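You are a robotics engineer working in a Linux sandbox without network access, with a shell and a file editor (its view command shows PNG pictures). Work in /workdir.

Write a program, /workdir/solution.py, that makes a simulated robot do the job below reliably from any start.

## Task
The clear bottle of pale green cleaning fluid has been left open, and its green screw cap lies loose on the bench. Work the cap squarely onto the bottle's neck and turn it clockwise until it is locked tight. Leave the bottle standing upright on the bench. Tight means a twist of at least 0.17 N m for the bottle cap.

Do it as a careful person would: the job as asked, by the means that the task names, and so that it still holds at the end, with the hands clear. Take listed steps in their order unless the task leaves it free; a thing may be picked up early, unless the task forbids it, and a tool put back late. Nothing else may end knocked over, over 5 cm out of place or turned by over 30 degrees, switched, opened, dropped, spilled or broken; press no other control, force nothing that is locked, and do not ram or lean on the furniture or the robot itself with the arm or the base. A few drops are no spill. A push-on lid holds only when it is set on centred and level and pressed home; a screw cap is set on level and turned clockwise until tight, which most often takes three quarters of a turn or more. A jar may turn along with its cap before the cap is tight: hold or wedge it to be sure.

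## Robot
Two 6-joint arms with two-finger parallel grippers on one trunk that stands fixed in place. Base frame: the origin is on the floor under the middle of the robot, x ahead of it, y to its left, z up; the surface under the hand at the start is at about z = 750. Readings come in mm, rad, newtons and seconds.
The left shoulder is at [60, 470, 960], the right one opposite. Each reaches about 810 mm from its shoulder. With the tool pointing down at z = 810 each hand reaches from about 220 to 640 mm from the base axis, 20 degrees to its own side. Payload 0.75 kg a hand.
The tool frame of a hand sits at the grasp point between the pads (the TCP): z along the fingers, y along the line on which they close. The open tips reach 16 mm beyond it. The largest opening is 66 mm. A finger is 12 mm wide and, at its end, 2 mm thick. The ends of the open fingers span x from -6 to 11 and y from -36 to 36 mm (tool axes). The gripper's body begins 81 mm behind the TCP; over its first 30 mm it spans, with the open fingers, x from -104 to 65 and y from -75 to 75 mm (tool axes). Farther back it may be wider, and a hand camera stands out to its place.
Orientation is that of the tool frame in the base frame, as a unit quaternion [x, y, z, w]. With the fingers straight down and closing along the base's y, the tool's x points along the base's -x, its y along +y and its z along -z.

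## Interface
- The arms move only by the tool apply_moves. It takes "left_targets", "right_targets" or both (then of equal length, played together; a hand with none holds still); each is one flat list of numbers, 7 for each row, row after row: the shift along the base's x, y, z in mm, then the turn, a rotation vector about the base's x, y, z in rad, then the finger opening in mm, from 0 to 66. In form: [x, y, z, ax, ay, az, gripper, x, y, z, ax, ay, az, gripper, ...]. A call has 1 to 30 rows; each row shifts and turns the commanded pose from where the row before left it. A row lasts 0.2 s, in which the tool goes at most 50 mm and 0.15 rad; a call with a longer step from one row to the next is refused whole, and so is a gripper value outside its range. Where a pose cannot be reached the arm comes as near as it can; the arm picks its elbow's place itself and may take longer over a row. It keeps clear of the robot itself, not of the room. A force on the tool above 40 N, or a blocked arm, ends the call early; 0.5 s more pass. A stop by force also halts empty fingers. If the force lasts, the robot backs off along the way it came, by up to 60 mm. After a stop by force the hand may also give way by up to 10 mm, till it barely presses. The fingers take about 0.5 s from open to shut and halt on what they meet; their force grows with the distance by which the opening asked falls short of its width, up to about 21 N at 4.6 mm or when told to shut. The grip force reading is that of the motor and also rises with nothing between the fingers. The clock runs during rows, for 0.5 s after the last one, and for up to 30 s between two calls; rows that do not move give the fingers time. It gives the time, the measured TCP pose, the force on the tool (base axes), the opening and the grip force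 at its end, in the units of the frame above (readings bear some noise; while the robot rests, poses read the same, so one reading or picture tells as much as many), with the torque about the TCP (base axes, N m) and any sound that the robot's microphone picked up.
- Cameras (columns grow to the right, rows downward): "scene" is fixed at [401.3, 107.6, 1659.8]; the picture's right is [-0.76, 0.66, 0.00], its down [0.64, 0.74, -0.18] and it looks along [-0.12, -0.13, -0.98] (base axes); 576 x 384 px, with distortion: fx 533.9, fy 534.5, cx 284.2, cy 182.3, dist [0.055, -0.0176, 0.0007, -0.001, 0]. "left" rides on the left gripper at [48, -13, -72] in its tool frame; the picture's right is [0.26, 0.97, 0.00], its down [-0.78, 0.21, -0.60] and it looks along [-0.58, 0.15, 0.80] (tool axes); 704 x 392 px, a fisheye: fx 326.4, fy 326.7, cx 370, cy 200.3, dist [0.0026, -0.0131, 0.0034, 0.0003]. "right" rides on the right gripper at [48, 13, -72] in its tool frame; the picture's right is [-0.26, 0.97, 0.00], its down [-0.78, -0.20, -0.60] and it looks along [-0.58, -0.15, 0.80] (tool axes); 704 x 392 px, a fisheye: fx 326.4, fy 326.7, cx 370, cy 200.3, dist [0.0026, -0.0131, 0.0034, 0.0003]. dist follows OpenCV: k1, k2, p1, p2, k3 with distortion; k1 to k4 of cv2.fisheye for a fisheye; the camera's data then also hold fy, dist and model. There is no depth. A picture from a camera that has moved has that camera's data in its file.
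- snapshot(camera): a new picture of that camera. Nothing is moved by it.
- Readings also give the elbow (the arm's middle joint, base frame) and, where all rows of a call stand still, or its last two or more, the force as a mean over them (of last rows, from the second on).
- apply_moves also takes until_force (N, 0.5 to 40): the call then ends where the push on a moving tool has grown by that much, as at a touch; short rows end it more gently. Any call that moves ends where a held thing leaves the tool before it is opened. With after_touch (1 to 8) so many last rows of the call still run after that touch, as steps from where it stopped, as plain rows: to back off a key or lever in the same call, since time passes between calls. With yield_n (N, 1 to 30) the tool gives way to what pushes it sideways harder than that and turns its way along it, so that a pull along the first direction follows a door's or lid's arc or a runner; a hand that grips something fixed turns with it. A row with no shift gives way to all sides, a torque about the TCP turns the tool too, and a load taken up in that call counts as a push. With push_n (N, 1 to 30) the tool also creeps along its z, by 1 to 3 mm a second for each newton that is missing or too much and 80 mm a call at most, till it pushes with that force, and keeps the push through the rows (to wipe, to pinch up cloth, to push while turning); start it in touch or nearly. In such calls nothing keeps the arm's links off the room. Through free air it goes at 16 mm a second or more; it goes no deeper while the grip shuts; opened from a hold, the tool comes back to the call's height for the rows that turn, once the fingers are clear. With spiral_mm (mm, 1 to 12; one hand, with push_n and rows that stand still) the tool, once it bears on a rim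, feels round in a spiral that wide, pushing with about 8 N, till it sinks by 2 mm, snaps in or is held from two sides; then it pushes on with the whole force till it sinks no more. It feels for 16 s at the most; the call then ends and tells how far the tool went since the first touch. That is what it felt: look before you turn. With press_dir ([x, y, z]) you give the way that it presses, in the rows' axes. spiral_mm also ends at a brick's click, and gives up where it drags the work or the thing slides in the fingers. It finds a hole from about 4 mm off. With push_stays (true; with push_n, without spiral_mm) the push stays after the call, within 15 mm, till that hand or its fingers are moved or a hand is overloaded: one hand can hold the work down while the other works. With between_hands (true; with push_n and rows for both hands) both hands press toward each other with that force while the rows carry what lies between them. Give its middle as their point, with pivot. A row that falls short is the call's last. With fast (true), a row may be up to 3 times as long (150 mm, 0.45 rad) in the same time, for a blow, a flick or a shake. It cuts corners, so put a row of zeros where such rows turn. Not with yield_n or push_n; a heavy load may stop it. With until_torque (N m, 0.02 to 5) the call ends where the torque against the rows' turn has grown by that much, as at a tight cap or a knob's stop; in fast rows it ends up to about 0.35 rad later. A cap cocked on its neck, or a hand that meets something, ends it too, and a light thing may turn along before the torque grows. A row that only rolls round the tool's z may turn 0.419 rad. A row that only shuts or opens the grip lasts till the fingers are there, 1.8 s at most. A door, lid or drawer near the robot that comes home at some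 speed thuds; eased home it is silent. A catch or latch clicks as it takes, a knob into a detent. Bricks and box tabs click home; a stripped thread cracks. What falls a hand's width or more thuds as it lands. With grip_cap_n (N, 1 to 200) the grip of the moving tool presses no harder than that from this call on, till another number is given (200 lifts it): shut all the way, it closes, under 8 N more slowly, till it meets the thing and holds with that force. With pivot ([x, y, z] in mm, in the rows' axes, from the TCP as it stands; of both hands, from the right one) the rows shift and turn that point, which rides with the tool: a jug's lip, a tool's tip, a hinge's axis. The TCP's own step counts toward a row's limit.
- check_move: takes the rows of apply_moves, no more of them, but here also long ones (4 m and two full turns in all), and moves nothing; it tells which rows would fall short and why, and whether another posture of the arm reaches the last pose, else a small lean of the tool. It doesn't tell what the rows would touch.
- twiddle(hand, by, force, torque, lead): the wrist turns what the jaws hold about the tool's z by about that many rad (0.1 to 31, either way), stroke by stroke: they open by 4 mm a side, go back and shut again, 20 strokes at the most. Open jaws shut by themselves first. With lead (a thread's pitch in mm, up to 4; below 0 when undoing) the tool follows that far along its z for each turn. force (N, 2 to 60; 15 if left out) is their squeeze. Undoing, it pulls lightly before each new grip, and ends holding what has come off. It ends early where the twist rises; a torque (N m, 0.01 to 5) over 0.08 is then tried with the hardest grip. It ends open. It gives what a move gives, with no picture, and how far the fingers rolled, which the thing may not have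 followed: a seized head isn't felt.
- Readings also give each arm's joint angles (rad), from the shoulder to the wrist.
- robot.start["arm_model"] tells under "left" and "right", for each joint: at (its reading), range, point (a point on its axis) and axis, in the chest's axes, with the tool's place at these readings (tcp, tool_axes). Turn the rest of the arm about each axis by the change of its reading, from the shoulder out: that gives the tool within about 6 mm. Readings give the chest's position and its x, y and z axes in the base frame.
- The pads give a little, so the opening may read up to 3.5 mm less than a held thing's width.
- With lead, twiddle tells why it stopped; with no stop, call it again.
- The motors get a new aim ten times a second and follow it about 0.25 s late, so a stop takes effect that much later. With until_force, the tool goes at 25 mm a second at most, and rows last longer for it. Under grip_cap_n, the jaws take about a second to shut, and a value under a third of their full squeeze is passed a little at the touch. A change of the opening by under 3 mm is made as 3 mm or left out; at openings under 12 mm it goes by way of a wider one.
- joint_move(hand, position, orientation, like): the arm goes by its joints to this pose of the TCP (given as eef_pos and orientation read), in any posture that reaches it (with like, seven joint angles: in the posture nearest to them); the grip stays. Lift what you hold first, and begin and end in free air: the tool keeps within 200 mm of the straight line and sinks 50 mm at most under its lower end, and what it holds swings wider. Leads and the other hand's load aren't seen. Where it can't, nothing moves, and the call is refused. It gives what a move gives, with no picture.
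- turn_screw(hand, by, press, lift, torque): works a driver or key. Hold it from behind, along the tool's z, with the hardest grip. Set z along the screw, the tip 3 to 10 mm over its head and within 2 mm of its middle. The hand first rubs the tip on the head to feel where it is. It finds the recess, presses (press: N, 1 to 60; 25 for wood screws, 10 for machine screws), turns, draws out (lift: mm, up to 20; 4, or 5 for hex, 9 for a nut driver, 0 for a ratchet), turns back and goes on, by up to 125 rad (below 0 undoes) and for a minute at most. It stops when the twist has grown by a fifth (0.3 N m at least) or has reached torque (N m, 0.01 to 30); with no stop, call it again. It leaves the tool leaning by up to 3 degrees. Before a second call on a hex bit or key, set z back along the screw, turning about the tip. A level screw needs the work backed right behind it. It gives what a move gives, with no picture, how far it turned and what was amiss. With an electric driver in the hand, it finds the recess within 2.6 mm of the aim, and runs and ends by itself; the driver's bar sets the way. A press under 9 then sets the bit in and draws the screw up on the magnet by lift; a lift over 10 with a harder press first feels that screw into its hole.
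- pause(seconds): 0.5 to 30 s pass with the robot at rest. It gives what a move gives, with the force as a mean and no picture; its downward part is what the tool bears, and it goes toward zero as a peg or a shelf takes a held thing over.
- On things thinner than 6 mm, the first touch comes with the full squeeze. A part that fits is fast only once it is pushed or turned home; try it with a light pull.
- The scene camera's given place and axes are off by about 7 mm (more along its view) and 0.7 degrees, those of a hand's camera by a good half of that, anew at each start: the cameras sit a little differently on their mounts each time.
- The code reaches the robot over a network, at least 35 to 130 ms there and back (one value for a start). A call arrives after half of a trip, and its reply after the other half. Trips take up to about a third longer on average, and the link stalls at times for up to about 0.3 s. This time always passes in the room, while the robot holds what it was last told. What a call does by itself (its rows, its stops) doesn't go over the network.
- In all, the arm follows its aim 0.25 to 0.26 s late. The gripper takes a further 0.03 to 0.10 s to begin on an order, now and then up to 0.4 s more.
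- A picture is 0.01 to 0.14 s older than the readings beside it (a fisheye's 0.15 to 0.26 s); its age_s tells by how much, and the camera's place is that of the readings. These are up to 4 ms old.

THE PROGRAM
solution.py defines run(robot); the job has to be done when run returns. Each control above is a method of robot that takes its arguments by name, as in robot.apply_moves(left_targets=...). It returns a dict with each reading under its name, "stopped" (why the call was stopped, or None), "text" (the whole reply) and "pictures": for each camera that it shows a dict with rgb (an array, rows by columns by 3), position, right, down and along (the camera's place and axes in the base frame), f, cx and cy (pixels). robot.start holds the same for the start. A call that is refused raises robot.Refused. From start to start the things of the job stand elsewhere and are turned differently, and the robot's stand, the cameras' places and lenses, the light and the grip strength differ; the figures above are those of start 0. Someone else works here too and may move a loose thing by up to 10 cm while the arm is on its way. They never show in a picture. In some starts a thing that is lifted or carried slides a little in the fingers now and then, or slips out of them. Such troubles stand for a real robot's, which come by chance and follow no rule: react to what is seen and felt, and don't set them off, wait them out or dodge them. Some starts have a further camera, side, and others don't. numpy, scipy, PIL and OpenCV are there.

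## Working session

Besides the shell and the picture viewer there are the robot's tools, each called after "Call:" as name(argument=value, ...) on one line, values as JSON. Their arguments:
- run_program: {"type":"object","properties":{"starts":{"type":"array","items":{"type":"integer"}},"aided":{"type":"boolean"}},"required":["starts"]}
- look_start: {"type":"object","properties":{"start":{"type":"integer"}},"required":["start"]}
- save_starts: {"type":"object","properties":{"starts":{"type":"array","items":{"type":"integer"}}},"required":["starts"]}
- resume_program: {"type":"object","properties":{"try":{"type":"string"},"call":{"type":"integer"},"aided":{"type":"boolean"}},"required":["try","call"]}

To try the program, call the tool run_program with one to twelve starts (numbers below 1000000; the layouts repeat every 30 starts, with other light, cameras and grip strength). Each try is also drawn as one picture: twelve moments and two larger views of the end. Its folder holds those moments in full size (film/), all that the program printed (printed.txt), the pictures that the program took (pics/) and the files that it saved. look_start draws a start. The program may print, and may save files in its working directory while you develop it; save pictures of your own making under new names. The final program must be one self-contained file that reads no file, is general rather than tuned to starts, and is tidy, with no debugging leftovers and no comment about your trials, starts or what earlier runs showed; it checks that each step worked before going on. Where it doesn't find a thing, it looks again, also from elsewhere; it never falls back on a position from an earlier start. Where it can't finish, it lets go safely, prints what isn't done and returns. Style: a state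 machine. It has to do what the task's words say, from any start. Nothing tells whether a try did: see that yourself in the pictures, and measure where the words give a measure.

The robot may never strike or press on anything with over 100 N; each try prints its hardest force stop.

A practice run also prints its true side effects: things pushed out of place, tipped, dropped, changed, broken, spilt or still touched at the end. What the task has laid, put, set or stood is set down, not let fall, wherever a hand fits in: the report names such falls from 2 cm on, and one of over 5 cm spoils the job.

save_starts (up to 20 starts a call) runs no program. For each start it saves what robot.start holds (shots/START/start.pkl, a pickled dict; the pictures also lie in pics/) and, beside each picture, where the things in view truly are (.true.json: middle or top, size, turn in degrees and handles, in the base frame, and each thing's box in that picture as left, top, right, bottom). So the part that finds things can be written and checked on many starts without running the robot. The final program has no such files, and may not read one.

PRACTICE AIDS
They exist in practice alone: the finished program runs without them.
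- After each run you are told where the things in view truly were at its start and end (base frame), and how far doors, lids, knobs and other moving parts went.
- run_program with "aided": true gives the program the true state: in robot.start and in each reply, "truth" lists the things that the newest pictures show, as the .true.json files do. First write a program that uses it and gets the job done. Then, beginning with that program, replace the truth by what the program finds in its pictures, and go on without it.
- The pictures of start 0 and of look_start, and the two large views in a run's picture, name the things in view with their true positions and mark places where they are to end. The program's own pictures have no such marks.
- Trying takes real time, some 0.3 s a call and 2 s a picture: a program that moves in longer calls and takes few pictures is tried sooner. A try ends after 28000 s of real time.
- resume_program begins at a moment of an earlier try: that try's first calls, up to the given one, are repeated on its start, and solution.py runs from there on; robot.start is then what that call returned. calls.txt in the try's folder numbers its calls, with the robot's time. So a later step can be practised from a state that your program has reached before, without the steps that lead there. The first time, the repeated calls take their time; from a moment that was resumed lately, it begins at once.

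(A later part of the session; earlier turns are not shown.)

Call:
run_program(starts=[222,224,225,226,227,228,229,230,231,233,234,235])

```text
start 222: the program ran to its end; ended at 309 s after 198 calls; force stops 0; side effects: none; picture: runs/030_start222/film.png
truly, at the start (base frame, mm): cleaning fluid bottle middle [329.0, 180.0, 839.0], turned -71.0 degrees; fan rotor middle [497.0, 460.0, 1156.0], turned to -0.2 degrees (shut 0.0, open 360.0); tilting fan head middle [497.0, 489.0, 1157.0], turned to -0.0 degrees (shut 0.0, open 30.0); bottle cap middle [370.0, 0.0, 758.0], turned -90.0 degrees; fan dial middle [466.0, 531.0, 951.0], turned to 0.0 degrees (shut 0.0, open 120.0); speaker module middle [592.0, -27.0, 789.0], turned -88.0 degrees; opened phone middle [642.0, -6.0, 789.0], turned -88.0 degrees; logic board middle [652.0, -14.0, 788.0], turned -88.0 degrees; speaker module middle [599.0, 256.0, 800.0], turned -85.0 degrees; table fan middle [501.0, 524.0, 935.0], turned -90.0 degrees; tweezer arm middle [659.0, -136.0, 792.0], turned to 3.2 degrees (shut 0.0, open 3.0); curved tweezers middle [669.0, -139.0, 787.0], turned -5.0 degrees; opened phone middle [647.0, 280.0, 800.0], turned -85.0 degrees; logic board middle [657.0, 273.0, 799.0], turned -85.0 degrees; opened phone middle [659.0, 278.0, 793.0], turned -81.0 degrees; repair mat middle [700.0, 0.0, 786.0], turned -88.0 degrees
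truly, at the end (base frame, mm): cleaning fluid bottle middle [380.0, -65.0, 839.0], turned -69.0 degrees; bottle cap middle [380.0, -65.0, 923.0], turned 20.0 degrees; speaker module middle [592.0, -27.0, 789.0], turned -88.0 degrees; opened phone middle [642.0, -6.0, 789.0], turned -88.0 degrees; logic board middle [652.0, -14.0, 788.0], turned -88.0 degrees; tweezer arm middle [659.0, -136.0, 792.0], turned to 3.2 degrees (shut 0.0, open 3.0); curved tweezers middle [669.0, -139.0, 787.0], turned -5.0 degrees; repair mat middle [700.0, 0.0, 786.0], turned -88.0 degrees; opened phone middle [647.0, 280.0, 800.0], turned -85.0 degrees; logic board middle [657.0, 273.0, 799.0], turned -85.0 degrees; lap desk middle [717.0, 28.0, 766.0], turned -90.0 degrees; opened phone middle [659.0, 278.0, 793.0], turned -81.0 degrees; mobile phone middle [660.0, 274.0, 786.0], turned -88.0 degrees; left folding leg middle [718.0, 143.0, 760.0], turned to 0.1 degrees (shut 0.0, open 102.0); right folding leg middle [718.0, -87.0, 760.0], turned to 0.1 degrees (shut 0.0, open 102.0)
truly, parts that move: fan rotor turns from 0 (shut) to 360 (open) degrees: -0.2 at the start, -0.2 to -0.2 on the way, -0.2 at the end; tilting fan head turns from 0 (shut) to 30 (open) degrees: -0 at the start, -0 to -0 on the way, -0 at the end; fan dial turns from 0 (shut) to 120 (open) degrees: 0 at the start, 0 to 0 on the way, 0 at the end; tweezer arm turns from 0 (shut) to 3 (open) degrees: 3.2 at the start, 3.2 to 3.2 on the way, 3.2 at the end; cross screwdriver swivel turns from 0 (shut) to 360 (open) degrees: -1.6 at the start, -1.6 to -1.6 on the way, -1.6 at the end; lamp switch turns from -12 (shut) to 12 (open) degrees: 12 at the start, 12 to 12 on the way, 12 at the end; left folding leg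 turns from 0 (shut) to 102 (open) degrees: 0.1 at the start, 0.1 to 0.1 on the way, 0.1 at the end; right folding leg turns from 0 (shut) to 102 (open) degrees: 0.1 at the start, 0.1 to 0.1 on the way, 0.1 at the end
Done: the cap is tight after 289 degrees, at 0.36 N m.

start 224: the program ran to its end; ended at 295 s after 184 calls; force stops 0; side effects: none; picture: runs/030_start224/film.png
truly, at the start (base frame, mm): cleaning fluid bottle middle [344.0, 152.0, 839.0], turned 74.0 degrees; fan rotor middle [547.0, 459.0, 1156.0], turned to -0.2 degrees (shut 0.0, open 360.0); tilting fan head middle [547.0, 489.0, 1157.0], turned to -0.0 degrees (shut 0.0, open 30.0); bottle cap middle [420.0, 0.0, 758.0], turned -90.0 degrees; fan dial middle [516.0, 531.0, 951.0], turned to 0.0 degrees (shut 0.0, open 120.0)
truly, at the end (base frame, mm): cleaning fluid bottle middle [382.0, -63.0, 839.0], turned 75.0 degrees; bottle cap middle [382.0, -63.0, 923.0], turned -13.0 degrees; speaker module middle [642.0, -27.0, 789.0], turned -88.0 degrees; opened phone middle [692.0, -6.0, 789.0], turned -88.0 degrees; logic board middle [702.0, -14.0, 788.0], turned -88.0 degrees; curved tweezers middle [719.0, -139.0, 787.0], turned -5.0 degrees; tweezer arm middle [709.0, -136.0, 792.0], turned to 3.2 degrees (shut 0.0, open 3.0); repair mat middle [750.0, 0.0, 786.0], turned -88.0 degrees; opened phone middle [697.0, 280.0, 800.0], turned -85.0 degrees; logic board middle [707.0, 272.0, 799.0], turned -85.0 degrees
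truly, parts that move: fan rotor turns from 0 (shut) to 360 (open) degrees: -0.2 at the start, -0.2 to -0.2 on the way, -0.2 at the end; tilting fan head turns from 0 (shut) to 30 (open) degrees: -0 at the start, -0 to -0 on the way, -0 at the end; fan dial turns from 0 (shut) to 120 (open) degrees: 0 at the start, 0 to 0 on the way, 0 at the end; tweezer arm turns from 0 (shut) to 3 (open) degrees: 3.2 at the start, 3.2 to 3.2 on the way, 3.2 at the end; lamp switch turns from -12 (shut) to 12 (open) degrees: 12 at the start, 12 to 12 on the way, 12 at the end; left folding leg turns from 0 (shut) to 102 (open) degrees: 0.1 at the start, 0.1 to 0.1 on the way, 0.1 at the end; right folding leg turns from 0 (shut) to 102 (open) degrees: 0.1 at the start, 0.1 to 0.1 on the way, 0.1 at the end; flat screwdriver swivel turns from 0 (shut) to 360 (open) degrees: 0 at the start, 0 to 0 on the way, 0 at the end
Done: the cap is tight after 272 degrees, at 0.48 N m.

start 225: the program ran to its end; ended at 313 s after 194 calls; force stops 0; side effects: none; picture: runs/030_start225/film.png
truly, at the start (base frame, mm): cleaning fluid bottle middle [354.0, 177.0, 839.0], turned -35.0 degrees; bottle cap middle [420.0, 0.0, 758.0], turned -90.0 degrees; fan rotor middle [547.0, 459.0, 1156.0], turned to -0.2 degrees (shut 0.0, open 360.0); tilting fan head middle [547.0, 489.0, 1157.0], turned to -0.0 degrees (shut 0.0, open 30.0); fan dial middle [516.0, 531.0, 951.0], turned to 0.0 degrees (shut 0.0, open 120.0); speaker module middle [642.0, -27.0, 789.0], turned -88.0 degrees; opened phone middle [692.0, -6.0, 789.0], turned -88.0 degrees; logic board middle [702.0, -14.0, 788.0], turned -88.0 degrees; speaker module middle [649.0, 256.0, 800.0], turned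 -85.0 degrees; tweezer arm middle [709.0, -136.0, 792.0], turned to 3.2 degrees (shut 0.0, open 3.0)
truly, at the end (base frame, mm): cleaning fluid bottle middle [386.0, -65.0, 839.0], turned -40.0 degrees; bottle cap middle [386.0, -65.0, 923.0], turned -27.0 degrees; speaker module middle [642.0, -27.0, 789.0], turned -88.0 degrees; opened phone middle [692.0, -6.0, 789.0], turned -88.0 degrees; logic board middle [702.0, -14.0, 788.0], turned -88.0 degrees; curved tweezers middle [719.0, -139.0, 787.0], turned -5.0 degrees; tweezer arm middle [709.0, -136.0, 792.0], turned to 3.2 degrees (shut 0.0, open 3.0); repair mat middle [750.0, 0.0, 786.0], turned -88.0 degrees; opened phone middle [697.0, 280.0, 800.0], turned -85.0 degrees; logic board middle [707.0, 272.0, 799.0], turned -85.0 degrees
truly, parts that move: fan rotor turns from 0 (shut) to 360 (open) degrees: -0.2 at the start, -0.2 to -0.2 on the way, -0.2 at the end; tilting fan head turns from 0 (shut) to 30 (open) degrees: -0 at the start, -0 to -0 on the way, -0 at the end; fan dial turns from 0 (shut) to 120 (open) degrees: 0 at the start, 0 to 0 on the way, 0 at the end; tweezer arm turns from 0 (shut) to 3 (open) degrees: 3.2 at the start, 3.2 to 3.2 on the way, 3.2 at the end; cross screwdriver swivel turns from 0 (shut) to 360 (open) degrees: -1.6 at the start, -1.6 to -1.6 on the way, -1.6 at the end; lamp switch turns from -12 (shut) to 12 (open) degrees: 12 at the start, 12 to 12 on the way, 12 at the end; left folding leg turns from 0 (shut) to 102 (open) degrees: 0.1 at the start, 0.1 to 0.1 on the way, 0.1 at the end; right folding leg turns from 0 (shut) to 102 (open) degrees: 0.1 at the start, 0.1 to 0.1 on the way, 0.1 at the end
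Done: the cap is tight after 288 degrees, at 0.57 N m.

start 226: the program ran to its end; ended at 308 s after 198 calls; force stops 0; side effects: none; picture: runs/030_start226/film.png
truly, at the start (base frame, mm): cleaning fluid bottle middle [347.0, 70.0, 839.0], turned -117.0 degrees; fan rotor middle [547.0, 360.0, 1156.0], turned to -0.2 degrees (shut 0.0, open 360.0); fan dial middle [516.0, 431.0, 951.0], turned to 0.0 degrees (shut 0.0, open 120.0); tilting fan head middle [547.0, 389.0, 1157.0], turned to -0.0 degrees (shut 0.0, open 30.0); bottle cap middle [420.0, -100.0, 758.0], turned -90.0 degrees; table fan middle [551.0, 424.0, 935.0], turned -90.0 degrees; speaker module middle [649.0, 156.0, 800.0], turned -85.0 degrees; speaker module middle [642.0, -127.0, 789.0], turned -88.0 degrees; opened phone middle [697.0, 180.0, 800.0], turned -85.0 degrees; logic board middle [707.0, 173.0, 799.0], turned -85.0 degrees; opened phone middle [709.0, 178.0, 793.0], turned -81.0 degrees; mobile phone middle [710.0, 174.0, 786.0], turned -88.0 degrees; opened phone middle [692.0, -106.0, 789.0], turned -88.0 degrees; inline switch middle [716.0, 251.0, 761.0], turned -78.0 degrees
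truly, at the end (base frame, mm): cleaning fluid bottle middle [366.0, -67.0, 839.0], turned -135.0 degrees; bottle cap middle [366.0, -67.0, 923.0], turned 7.0 degrees; speaker module middle [649.0, 156.0, 800.0], turned -85.0 degrees; speaker module middle [642.0, -127.0, 789.0], turned -88.0 degrees; opened phone middle [692.0, -106.0, 789.0], turned -88.0 degrees; opened phone middle [697.0, 180.0, 800.0], turned -85.0 degrees; logic board middle [707.0, 173.0, 799.0], turned -85.0 degrees; logic board middle [702.0, -114.0, 788.0], turned -88.0 degrees; opened phone middle [709.0, 178.0, 793.0], turned -81.0 degrees; mobile phone middle [710.0, 174.0, 786.0], turned -88.0 degrees; tweezer arm middle [709.0, -236.0, 792.0], turned to 3.2 degrees (shut 0.0, open 3.0); curved tweezers middle [719.0, -239.0, 787.0], turned -5.0 degrees
truly, parts that move: fan rotor turns from 0 (shut) to 360 (open) degrees: -0.2 at the start, -0.2 to -0.2 on the way, -0.2 at the end; fan dial turns from 0 (shut) to 120 (open) degrees: 0 at the start, 0 to 0 on the way, 0 at the end; tilting fan head turns from 0 (shut) to 30 (open) degrees: -0 at the start, -0 to -0 on the way, -0 at the end; tweezer arm turns from 0 (shut) to 3 (open) degrees: 3.2 at the start, 3.2 to 3.2 on the way, 3.2 at the end; lamp switch turns from -12 (shut) to 12 (open) degrees: 12 at the start, 12 to 12 on the way, 12 at the end; left folding leg turns from 0 (shut) to 102 (open) degrees: 0.1 at the start, 0.1 to 0.1 on the way, 0.1 at the end; right folding leg turns from 0 (shut) to 102 (open) degrees: 0.1 at the start, 0.1 to 0.1 on the way, 0.1 at the end
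carry_bottle: the bottle slides in the fingers
Done: the cap is tight after 277 degrees, at 0.34 N m.

start 227: the program ran to its end; ended at 289 s after 186 calls; force stops 0; side effects: none; picture: runs/030_start227/film.png
truly, at the start (base frame, mm): cleaning fluid bottle middle [498.0, 143.0, 839.0], turned -134.0 degrees; fan rotor middle [547.0, 409.0, 1156.0], turned to -0.2 degrees (shut 0.0, open 360.0); tilting fan head middle [547.0, 439.0, 1157.0], turned to -0.0 degrees (shut 0.0, open 30.0); bottle cap middle [420.0, -50.0, 758.0], turned -90.0 degrees
truly, at the end (base frame, mm): cleaning fluid bottle middle [379.0, -67.0, 839.0], turned -158.0 degrees; bottle cap middle [379.0, -67.0, 923.0], turned 1.0 degrees; speaker module middle [642.0, -77.0, 789.0], turned -88.0 degrees; opened phone middle [692.0, -56.0, 789.0], turned -88.0 degrees; logic board middle [702.0, -64.0, 788.0], turned -88.0 degrees; opened phone middle [697.0, 230.0, 800.0], turned -85.0 degrees; logic board middle [707.0, 222.0, 799.0], turned -85.0 degrees; opened phone middle [709.0, 227.0, 793.0], turned -82.0 degrees; mobile phone middle [710.0, 224.0, 786.0], turned -88.0 degrees; tweezer arm middle [709.0, -186.0, 792.0], turned to 3.2 degrees (shut 0.0, open 3.0); curved tweezers middle [718.0, -189.0, 787.0], turned -5.0 degrees; repair mat middle [750.0, -50.0, 786.0], turned -88.0 degrees
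truly, parts that move: fan rotor turns from 0 (shut) to 360 (open) degrees: -0.2 at the start, -0.2 to -0.2 on the way, -0.2 at the end; tilting fan head turns from 0 (shut) to 30 (open) degrees: -0 at the start, -0 to -0 on the way, -0 at the end; tweezer arm turns from 0 (shut) to 3 (open) degrees: 3.2 at the start, 3.2 to 3.2 on the way, 3.2 at the end; fan dial turns from 0 (shut) to 120 (open) degrees: 0 at the start, 0 to 0 on the way, 0 at the end; cross screwdriver swivel turns from 0 (shut) to 360 (open) degrees: -1.6 at the start, -1.6 to -1.6 on the way, -1.6 at the end; lamp switch turns from -12 (shut) to 12 (open) degrees: 12 at the start, 12 to 12 on the way, 12 at the end; left folding leg turns from 0 (shut) to 102 (open) degrees: 0.1 at the start, 0.1 to 0.1 on the way, 0.1 at the end; right folding leg turns from 0 (shut) to 102 (open) degrees: 0.1 at the start, 0.1 to 0.1 on the way, 0.1 at the end
Done: the cap is tight after 273 degrees, at 0.39 N m.

start 228: the program ran to its end; ended at 291 s after 188 calls; force stops 0; side effects: none; picture: runs/030_start228/film.png
truly, at the start (base frame, mm): cleaning fluid bottle middle [365.0, 91.0, 839.0], turned -22.0 degrees; fan rotor middle [497.0, 409.0, 1156.0], turned to -0.2 degrees (shut 0.0, open 360.0); tilting fan head middle [497.0, 439.0, 1157.0], turned to -0.0 degrees (shut 0.0, open 30.0); bottle cap middle [370.0, -50.0, 758.0], turned -90.0 degrees; speaker module middle [599.0, 206.0, 800.0], turned -85.0 degrees; speaker module middle [592.0, -77.0, 789.0], turned -88.0 degrees
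truly, at the end (base frame, mm): cleaning fluid bottle middle [365.0, -74.0, 839.0], turned -33.0 degrees; bottle cap middle [365.0, -74.0, 923.0], turned 21.0 degrees; speaker module middle [592.0, -77.0, 789.0], turned -88.0 degrees; opened phone middle [642.0, -56.0, 789.0], turned -88.0 degrees; logic board middle [652.0, -64.0, 788.0], turned -88.0 degrees; tweezer arm middle [659.0, -186.0, 792.0], turned to 3.2 degrees (shut 0.0, open 3.0); curved tweezers middle [668.0, -189.0, 787.0], turned -5.0 degrees; opened phone middle [647.0, 230.0, 800.0], turned -85.0 degrees; logic board middle [657.0, 222.0, 799.0], turned -85.0 degrees; opened phone middle [659.0, 227.0, 793.0], turned -82.0 degrees; mobile phone middle [660.0, 224.0, 786.0], turned -88.0 degrees; repair mat middle [700.0, -50.0, 786.0], turned -88.0 degrees; left folding leg middle [718.0, 93.0, 760.0], turned to 0.1 degrees (shut 0.0, open 102.0); lap desk middle [717.0, -22.0, 766.0], turned -90.0 degrees; right folding leg middle [718.0, -137.0, 760.0], turned to 0.1 degrees (shut 0.0, open 102.0)
truly, parts that move: fan rotor turns from 0 (shut) to 360 (open) degrees: -0.2 at the start, -0.2 to -0.2 on the way, -0.2 at the end; tilting fan head turns from 0 (shut) to 30 (open) degrees: -0 at the start, -0 to -0 on the way, -0 at the end; tweezer arm turns from 0 (shut) to 3 (open) degrees: 3.2 at the start, 3.2 to 3.2 on the way, 3.2 at the end; cross screwdriver swivel turns from 0 (shut) to 360 (open) degrees: -1.6 at the start, -1.6 to -1.6 on the way, -1.6 at the end; fan dial turns from 0 (shut) to 120 (open) degrees: 0 at the start, 0 to 0 on the way, 0 at the end; lamp switch turns from -12 (shut) to 12 (open) degrees: 12 at the start, 12 to 12 on the way, 12 at the end; left folding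 leg turns from 0 (shut) to 102 (open) degrees: 0.1 at the start, 0.1 to 0.1 on the way, 0.1 at the end; flat screwdriver swivel turns from 0 (shut) to 360 (open) degrees: 0 at the start, 0 to 0 on the way, 0 at the end
Done: the cap is tight after 289 degrees, at 0.35 N m.

start 229: the program ran to its end; ended at 299 s after 188 calls; force stops 0; side effects: none; picture: runs/030_start229/film.png
truly, at the start (base frame, mm): cleaning fluid bottle middle [501.0, 139.0, 839.0], turned 117.0 degrees; bottle cap middle [420.0, -50.0, 758.0], turned -90.0 degrees; fan rotor middle [548.0, 404.0, 1156.0], turned to 0.5 degrees (shut 0.0, open 360.0); tilting fan head middle [547.0, 433.0, 1157.0], turned to -0.0 degrees (shut 0.0, open 30.0); table fan middle [550.0, 469.0, 935.0], turned -88.0 degrees; speaker module middle [642.0, -77.0, 789.0], turned -88.0 degrees; speaker module middle [649.0, 206.0, 800.0], turned -85.0 degrees; opened phone middle [692.0, -56.0, 789.0], turned -88.0 degrees; opened phone middle [697.0, 230.0, 800.0], turned -85.0 degrees; logic board middle [702.0, -64.0, 788.0], turned -88.0 degrees; logic board middle [707.0, 223.0, 799.0], turned -85.0 degrees; opened phone middle [709.0, 228.0, 793.0], turned -81.0 degrees; tweezer arm middle [709.0, -186.0, 792.0], turned to 3.2 degrees (shut 0.0, open 3.0)
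truly, at the end (base frame, mm): cleaning fluid bottle middle [387.0, -65.0, 839.0], turned 96.0 degrees; bottle cap middle [387.0, -65.0, 923.0], turned -11.0 degrees; speaker module middle [642.0, -77.0, 789.0], turned -88.0 degrees; speaker module middle [649.0, 206.0, 800.0], turned -85.0 degrees; opened phone middle [692.0, -56.0, 789.0], turned -88.0 degrees; logic board middle [702.0, -64.0, 788.0], turned -88.0 degrees; opened phone middle [697.0, 230.0, 800.0], turned -85.0 degrees; logic board middle [707.0, 223.0, 799.0], turned -85.0 degrees; opened phone middle [709.0, 228.0, 793.0], turned -81.0 degrees; mobile phone middle [710.0, 224.0, 786.0], turned -88.0 degrees; repair mat middle [750.0, -50.0, 786.0], turned -88.0 degrees; tweezer arm middle [709.0, -186.0, 792.0], turned to 3.2 degrees (shut 0.0, open 3.0)
truly, parts that move: fan rotor turns from 0 (shut) to 360 (open) degrees: 0.5 at the start, 0.5 to 0.5 on the way, 0.5 at the end; tilting fan head turns from 0 (shut) to 30 (open) degrees: -0 at the start, -0 to -0 on the way, -0 at the end; tweezer arm turns from 0 (shut) to 3 (open) degrees: 3.2 at the start, 3.2 to 3.2 on the way, 3.2 at the end; fan dial turns from 0 (shut) to 120 (open) degrees: 0 at the start, 0 to 0 on the way, 0 at the end; cross screwdriver swivel turns from 0 (shut) to 360 (open) degrees: -1.6 at the start, -1.6 to -1.6 on the way, -1.6 at the end; lamp switch turns from -12 (shut) to 12 (open) degrees: 12 at the start, 12 to 12 on the way, 12 at the end; left folding leg turns from 0 (shut) to 102 (open) degrees: 0.1 at the start, 0.1 to 0.1 on the way, 0.1 at the end; right folding leg turns from 0 (shut) to 102 (open) degrees: 0.1 at the start, 0.1 to 0.1 on the way, 0.1 at the end
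Done: the cap is tight after 289 degrees, at 0.39 N m.

start 230: the program ran to its end; ended at 299 s after 190 calls; force stops 0; side effects: none; picture: runs/030_start230/film.png
truly, at the start (base frame, mm): cleaning fluid bottle middle [465.0, 134.0, 839.0], turned 98.0 degrees; bottle cap middle [420.0, 0.0, 758.0], turned -90.0 degrees; fan rotor middle [547.0, 459.0, 1156.0], turned to -0.2 degrees (shut 0.0, open 360.0); tilting fan head middle [547.0, 489.0, 1157.0], turned to -0.0 degrees (shut 0.0, open 30.0)
truly, at the end (base frame, mm): cleaning fluid bottle middle [376.0, -69.0, 839.0], turned 78.0 degrees; bottle cap middle [376.0, -69.0, 923.0], turned 5.0 degrees; speaker module middle [642.0, -27.0, 789.0], turned -88.0 degrees; opened phone middle [692.0, -6.0, 789.0], turned -88.0 degrees; logic board middle [702.0, -14.0, 788.0], turned -88.0 degrees; curved tweezers middle [719.0, -139.0, 787.0], turned -5.0 degrees; tweezer arm middle [709.0, -136.0, 792.0], turned to 3.2 degrees (shut 0.0, open 3.0); repair mat middle [750.0, 0.0, 786.0], turned -88.0 degrees
truly, parts that move: fan rotor turns from 0 (shut) to 360 (open) degrees: -0.2 at the start, -0.2 to -0.2 on the way, -0.2 at the end; tilting fan head turns from 0 (shut) to 30 (open) degrees: -0 at the start, -0 to -0 on the way, -0 at the end; tweezer arm turns from 0 (shut) to 3 (open) degrees: 3.2 at the start, 3.2 to 3.2 on the way, 3.2 at the end; fan dial turns from 0 (shut) to 120 (open) degrees: 0 at the start, 0 to 0 on the way, 0 at the end; cross screwdriver swivel turns from 0 (shut) to 360 (open) degrees: -1.6 at the start, -1.6 to -1.6 on the way, -1.6 at the end; lamp switch turns from -12 (shut) to 12 (open) degrees: 12 at the start, 12 to 12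 on the way, 12 at the end; left folding leg turns from 0 (shut) to 102 (open) degrees: 0.1 at the start, 0.1 to 0.1 on the way, 0.1 at the end; right folding leg turns from 0 (shut) to 102 (open) degrees: 0.1 at the start, 0.1 to 0.1 on the way, 0.1 at the end
Done: the cap is tight after 275 degrees, at 0.37 N m.

start 231: the program ran to its end; ended at 304 s after 191 calls; force stops 0; side effects: none; picture: runs/030_start231/film.png
truly, at the start (base frame, mm): cleaning fluid bottle middle [341.0, 149.0, 839.0], turned -47.0 degrees; fan rotor middle [497.0, 459.0, 1156.0], turned to -0.2 degrees (shut 0.0, open 360.0); tilting fan head middle [497.0, 489.0, 1157.0], turned to -0.0 degrees (shut 0.0, open 30.0); bottle cap middle [370.0, 0.0, 758.0], turned -90.0 degrees; table fan middle [501.0, 524.0, 935.0], turned -90.0 degrees; speaker module middle [592.0, -27.0, 789.0], turned -88.0 degrees; speaker module middle [599.0, 256.0, 800.0], turned -85.0 degrees; opened phone middle [647.0, 280.0, 800.0], turned -85.0 degrees; opened phone middle [642.0, -6.0, 789.0], turned -88.0 degrees
truly, at the end (base frame, mm): cleaning fluid bottle middle [383.0, -77.0, 839.0], turned -42.0 degrees; bottle cap middle [383.0, -77.0, 923.0], turned 34.0 degrees; speaker module middle [592.0, -27.0, 789.0], turned -88.0 degrees; opened phone middle [642.0, -6.0, 789.0], turned -88.0 degrees; logic board middle [652.0, -14.0, 788.0], turned -88.0 degrees; tweezer arm middle [659.0, -136.0, 792.0], turned to 3.2 degrees (shut 0.0, open 3.0); curved tweezers middle [669.0, -139.0, 787.0], turned -5.0 degrees; repair mat middle [700.0, 0.0, 786.0], turned -88.0 degrees; lap desk middle [717.0, 28.0, 766.0], turned -90.0 degrees; logic board middle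 [657.0, 272.0, 799.0], turned -85.0 degrees; opened phone middle [647.0, 280.0, 800.0], turned -85.0 degrees; right folding leg middle [718.0, -87.0, 760.0], turned to 0.1 degrees (shut 0.0, open 102.0); left folding leg middle [718.0, 143.0, 760.0], turned to 0.1 degrees (shut 0.0, open 102.0); opened phone middle [659.0, 277.0, 793.0], turned -82.0 degrees; mobile phone middle [660.0, 274.0, 786.0], turned -88.0 degrees
truly, parts that move: fan rotor turns from 0 (shut) to 360 (open) degrees: -0.2 at the start, -0.2 to -0.2 on the way, -0.2 at the end; tilting fan head turns from 0 (shut) to 30 (open) degrees: -0 at the start, -0 to -0 on the way, -0 at the end; tweezer arm turns from 0 (shut) to 3 (open) degrees: 3.2 at the start, 3.2 to 3.2 on the way, 3.2 at the end; cross screwdriver swivel turns from 0 (shut) to 360 (open) degrees: -1.6 at the start, -1.6 to -1.6 on the way, -1.6 at the end; fan dial turns from 0 (shut) to 120 (open) degrees: 0 at the start, 0 to 0 on the way, 0 at the end; lamp switch turns from -12 (shut) to 12 (open) degrees: 12 at the start, 12 to 12 on the way, 12 at the end; left folding leg turns from 0 (shut) to 102 (open) degrees: 0.1 at the start, 0.1 to 0.1 on the way, 0.1 at the end; right folding leg turns from 0 (shut) to 102 (open) degrees: 0.1 at the start, 0.1 to 0.1 on the way, 0.1 at the end
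Done: the cap is tight after 273 degrees, at 0.39 N m.

start 233: the program ran to its end; ended at 328 s after 207 calls; force stops 0; side effects: none; picture: runs/030_start233/film.png
truly, at the start (base frame, mm): cleaning fluid bottle middle [418.0, 199.0, 839.0], turned -49.0 degrees; bottle cap middle [470.0, 0.0, 758.0], turned -90.0 degrees; fan rotor middle [597.0, 459.0, 1156.0], turned to -0.2 degrees (shut 0.0, open 360.0); tilting fan head middle [597.0, 489.0, 1157.0], turned to -0.0 degrees (shut 0.0, open 30.0)
truly, at the end (base frame, mm): cleaning fluid bottle middle [389.0, -66.0, 839.0], turned -71.0 degrees; bottle cap middle [389.0, -66.0, 923.0], turned -3.0 degrees; speaker module middle [692.0, -27.0, 789.0], turned -88.0 degrees; opened phone middle [742.0, -6.0, 789.0], turned -88.0 degrees; logic board middle [752.0, -14.0, 788.0], turned -88.0 degrees; speaker module middle [699.0, 256.0, 800.0], turned -85.0 degrees; speaker module middle [712.0, 251.0, 793.0], turned -82.0 degrees
truly, parts that move: fan rotor turns from 0 (shut) to 360 (open) degrees: -0.2 at the start, -0.2 to -0.2 on the way, -0.2 at the end; tilting fan head turns from 0 (shut) to 30 (open) degrees: -0 at the start, -0 to -0 on the way, -0 at the end; tweezer arm turns from 0 (shut) to 3 (open) degrees: 3.2 at the start, 3.2 to 3.2 on the way, 3.2 at the end; fan dial turns from 0 (shut) to 120 (open) degrees: 0 at the start, 0 to 0 on the way, 0 at the end; lamp switch turns from -12 (shut) to 12 (open) degrees: 12 at the start, 12 to 12 on the way, 12 at the end; left folding leg turns from 0 (shut) to 102 (open) degrees: 0.1 at the start, 0.1 to 0.1 on the way, 0.1 at the end; right folding leg turns from 0 (shut) to 102 (open) degrees: 0.1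 at the start, 0.1 to 0.1 on the way, 0.1 at the end
Done: the cap is tight after 287 degrees, at 0.42 N m.

start 234: the program ran to its end; ended at 348 s after 225 calls; force stops 0; side effects: none; picture: runs/030_start234/film.png
truly, at the start (base frame, mm): cleaning fluid bottle middle [419.0, 35.0, 839.0], turned -137.0 degrees; fan rotor middle [547.0, 360.0, 1156.0], turned to -0.2 degrees (shut 0.0, open 360.0); bottle cap middle [420.0, -100.0, 758.0], turned -90.0 degrees; tilting fan head middle [547.0, 389.0, 1157.0], turned to -0.0 degrees (shut 0.0, open 30.0); fan dial middle [516.0, 431.0, 951.0], turned to 0.0 degrees (shut 0.0, open 120.0); speaker module middle [649.0, 156.0, 800.0], turned -85.0 degrees; table fan middle [551.0, 424.0, 935.0], turned -90.0 degrees; opened phone middle [697.0, 180.0, 800.0], turned -85.0 degrees
truly, at the end (base frame, mm): cleaning fluid bottle middle [370.0, -66.0, 839.0], turned -142.0 degrees; bottle cap middle [370.0, -66.0, 923.0], turned 14.0 degrees; speaker module middle [649.0, 156.0, 800.0], turned -85.0 degrees; speaker module middle [642.0, -127.0, 789.0], turned -88.0 degrees; opened phone middle [692.0, -106.0, 789.0], turned -88.0 degrees; opened phone middle [697.0, 180.0, 800.0], turned -85.0 degrees; logic board middle [707.0, 173.0, 799.0], turned -85.0 degrees; logic board middle [702.0, -114.0, 788.0], turned -88.0 degrees; opened phone middle [709.0, 178.0, 793.0], turned -81.0 degrees; mobile phone middle [710.0, 174.0, 786.0], turned -88.0 degrees; tweezer arm middle [709.0, -236.0, 792.0], turned to 3.2 degrees (shut 0.0, open 3.0); curved tweezers middle [719.0, -239.0, 787.0], turned -5.0 degrees
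truly, parts that move: fan rotor turns from 0 (shut) to 360 (open) degrees: -0.2 at the start, -0.2 to -0.2 on the way, -0.2 at the end; tilting fan head turns from 0 (shut) to 30 (open) degrees: -0 at the start, -0 to -0 on the way, -0 at the end; fan dial turns from 0 (shut) to 120 (open) degrees: 0 at the start, 0 to 0 on the way, 0 at the end; tweezer arm turns from 0 (shut) to 3 (open) degrees: 3.2 at the start, 3.2 to 3.2 on the way, 3.2 at the end; lamp switch turns from -12 (shut) to 12 (open) degrees: 12 at the start, 12 to 12 on the way, 12 at the end; left folding leg turns from 0 (shut) to 102 (open) degrees: 0.1 at the start, 0.1 to 0.1 on the way, 0.1 at the end; right folding leg turns from 0 (shut) to 102 (open) degrees: 0.1 at the start, 0.1 to 0.1 on the way, 0.1 at the end
Done: the cap is tight after 271 degrees, at 0.34 N m.

start 235: the program ran to its end; ended at 282 s after 184 calls; force stops 0; side effects: none; picture: runs/030_start235/film.png
truly, at the start (base frame, mm): cleaning fluid bottle middle [341.0, 129.0, 839.0], turned 46.0 degrees; fan rotor middle [547.0, 459.0, 1156.0], turned to -0.2 degrees (shut 0.0, open 360.0); bottle cap middle [420.0, 0.0, 758.0], turned -90.0 degrees; tilting fan head middle [547.0, 489.0, 1157.0], turned to -0.0 degrees (shut 0.0, open 30.0); fan dial middle [516.0, 531.0, 951.0], turned to 0.0 degrees (shut 0.0, open 120.0); speaker module middle [649.0, 256.0, 800.0], turned -85.0 degrees; speaker module middle [642.0, -27.0, 789.0], turned -88.0 degrees; table fan middle [551.0, 524.0, 935.0], turned -90.0 degrees; opened phone middle [697.0, 280.0, 800.0], turned -85.0 degrees; logic board middle [707.0, 272.0, 799.0], turned -85.0 degrees; opened phone middle [709.0, 277.0,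 793.0], turned -82.0 degrees; mobile phone middle [710.0, 274.0, 786.0], turned -88.0 degrees; opened phone middle [692.0, -6.0, 789.0], turned -88.0 degrees; logic board middle [720.0, 271.0, 792.0], turned -82.0 degrees; logic board middle [702.0, -14.0, 788.0], turned -88.0 degrees; tweezer arm middle [709.0, -136.0, 792.0], turned to 3.2 degrees (shut 0.0, open 3.0)
truly, at the end (base frame, mm): cleaning fluid bottle middle [370.0, -74.0, 839.0], turned 44.0 degrees; bottle cap middle [370.0, -74.0, 923.0], turned -18.0 degrees; speaker module middle [642.0, -27.0, 789.0], turned -88.0 degrees; opened phone middle [692.0, -6.0, 789.0], turned -88.0 degrees; logic board middle [702.0, -14.0, 788.0], turned -88.0 degrees; curved tweezers middle [719.0, -139.0, 787.0], turned -5.0 degrees; tweezer arm middle [709.0, -136.0, 792.0], turned to 3.2 degrees (shut 0.0, open 3.0); rear camera middle [753.0, -24.0, 789.0], turned -88.0 degrees; repair mat middle [750.0, 0.0, 786.0], turned -88.0 degrees
truly, parts that move: fan rotor turns from 0 (shut) to 360 (open) degrees: -0.2 at the start, -0.2 to -0.2 on the way, -0.2 at the end; tilting fan head turns from 0 (shut) to 30 (open) degrees: -0 at the start, -0 to -0 on the way, -0 at the end; fan dial turns from 0 (shut) to 120 (open) degrees: 0 at the start, 0 to 0 on the way, 0 at the end; tweezer arm turns from 0 (shut) to 3 (open) degrees: 3.2 at the start, 3.2 to 3.2 on the way, 3.2 at the end; lamp switch turns from -12 (shut) to 12 (open) degrees: 12 at the start, 12 to 12 on the way, 12 at the end; left folding leg turns from 0 (shut) to 102 (open) degrees: 0.1 at the start, 0.1 to 0.1 on the way, 0.1 at the end; right folding leg turns from 0 (shut) to 102 (open) degrees: 0.1 at the start, 0.1 to 0.1 on the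 way, 0.1 at the end; cross screwdriver swivel turns from 0 (shut) to 360 (open) degrees: -1.6 at the start, -1.6 to -1.6 on the way, -1.6 at the end
Done: the cap is tight after 275 degrees, at 0.35 N m.
```

```bash
cd /workdir && cmp solution.py runs/030_start235/solution.py && echo same && grep -n "#" solution.py | cut -c1-130 && python3 - <<'E'
import glob
from PIL import Image, ImageDraw
runs=sorted(glob.glob('runs/030_start*'))
W,H=400,267
M=Image.new('RGB',(W*4,H*3))
for i,r in enumerate(runs):
    im=Image.open(r+'/film.png').convert('RGB').crop((20,600,620,1000)).resize((W,H))
    ImageDraw.Draw(im).text((4,4),r[-3:],fill=(255,0,0))
    M.paste(im,(i%4*W,i//4*H))
M.save('pics/ends_030.png')
E
```

```text
same
11:# Lengths are in mm, angles in rad, forces in N and torques in N m.
16:RING = Part(16.85, 1.2, 160.0, False)       # the green ring at the foot of the bottle's neck
17:CAPPED = Part(16.7, 21.7, 169.2, True)      # ring and tight cap as one
24:LEVERS = np.array([1, 1, 1, 200, 200, 200])     # makes a step's turn comparable with its shift
27:# ---------------------------------------------------------------- geometry
105:# ------------------------------------------------------------------ vision
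285:# -------------------------------------------------------------------- arms
299:    # How far friction keeps each moving joint behind its command (the shoulder at a reach of 500 mm).
301:    # Likely size of the errors: six joint zeros, then the camera mount's turn and shift.
303:    # Straight parts of an open finger's outline, in tool axes: from, to, and the way out of the finger.
556:# --------------------------------------------------------------------- job
558:# Viewpoints of each hand: place, then azimuth, pitch and roll in degrees.
566:WORK_SPOT = np.array([375.0, -70.0, BENCH_Z])       # where both hands reach well
567:WAITING_SPOT = WORK_SPOT + [25, -170, 40]           # for the right hand, while the bottle is brought
570:PERCHED_CAP, SEATED_CAP = 26.0, 16.5       # the cap's centre above the ring
572:LEAST_TURN = 200 * DEG      # a cap that binds sooner is cocked
574:STROKE = 2.7                # how far the wrist rolls to either side
592:        self.ring = None            # the standing bottle's ring, as the left hand sees it
593:        self.neck = None            # the same, as the right hand sees it
597:        self.bottle_goal = None     # where the bottle's foot is to be carried
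604:    # ------------------------------------------------------------- helpers
697:        right.move(right.pose.shifted(7 * Z), 6)        # only takes the strain off the soft joints
783:    # -------------------------------------------------------------- states
```

View /workdir/pics/ends_030.png

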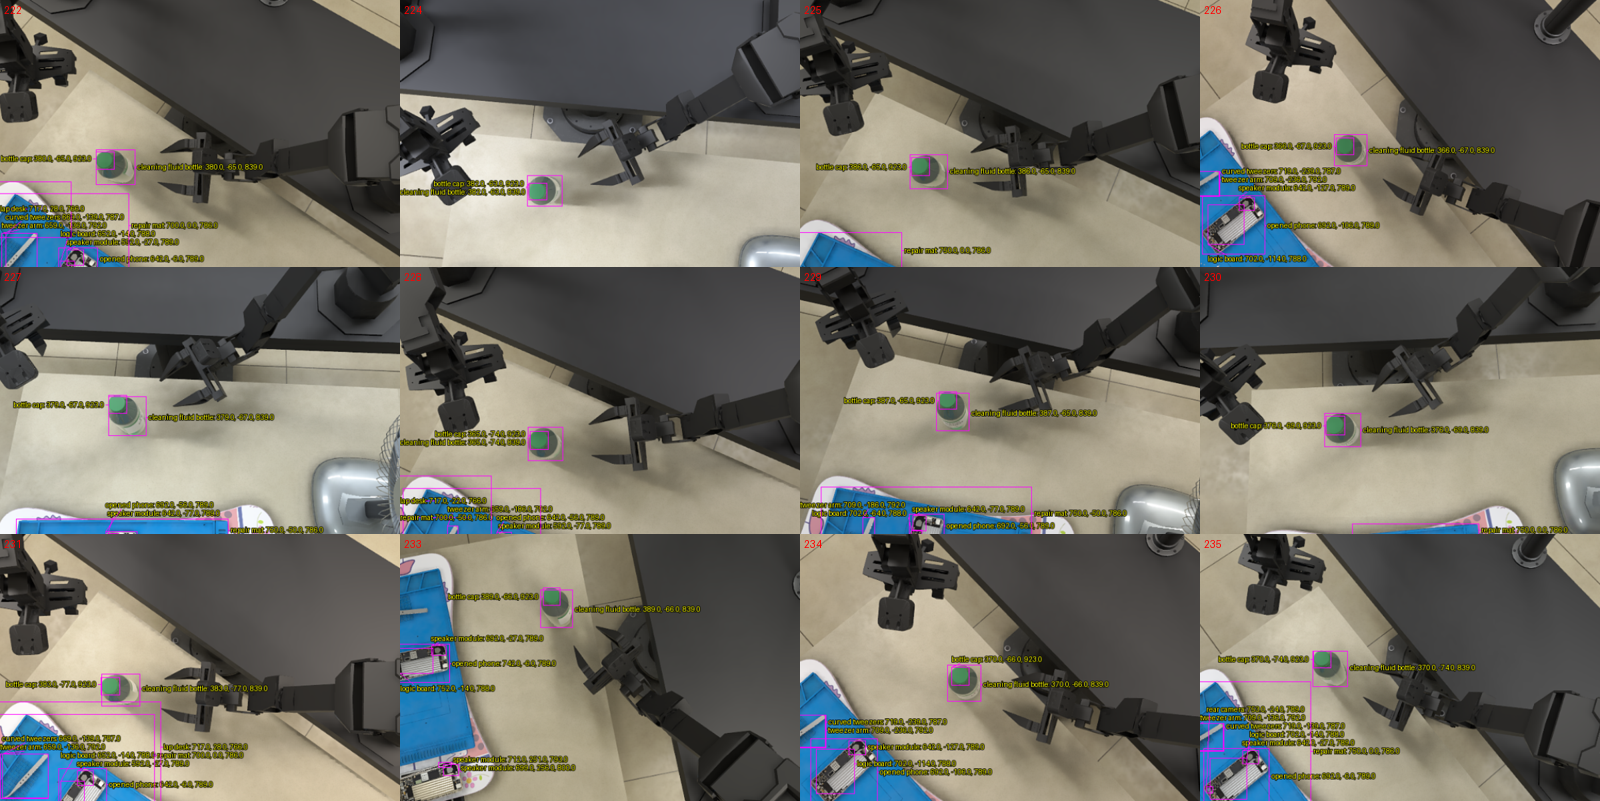

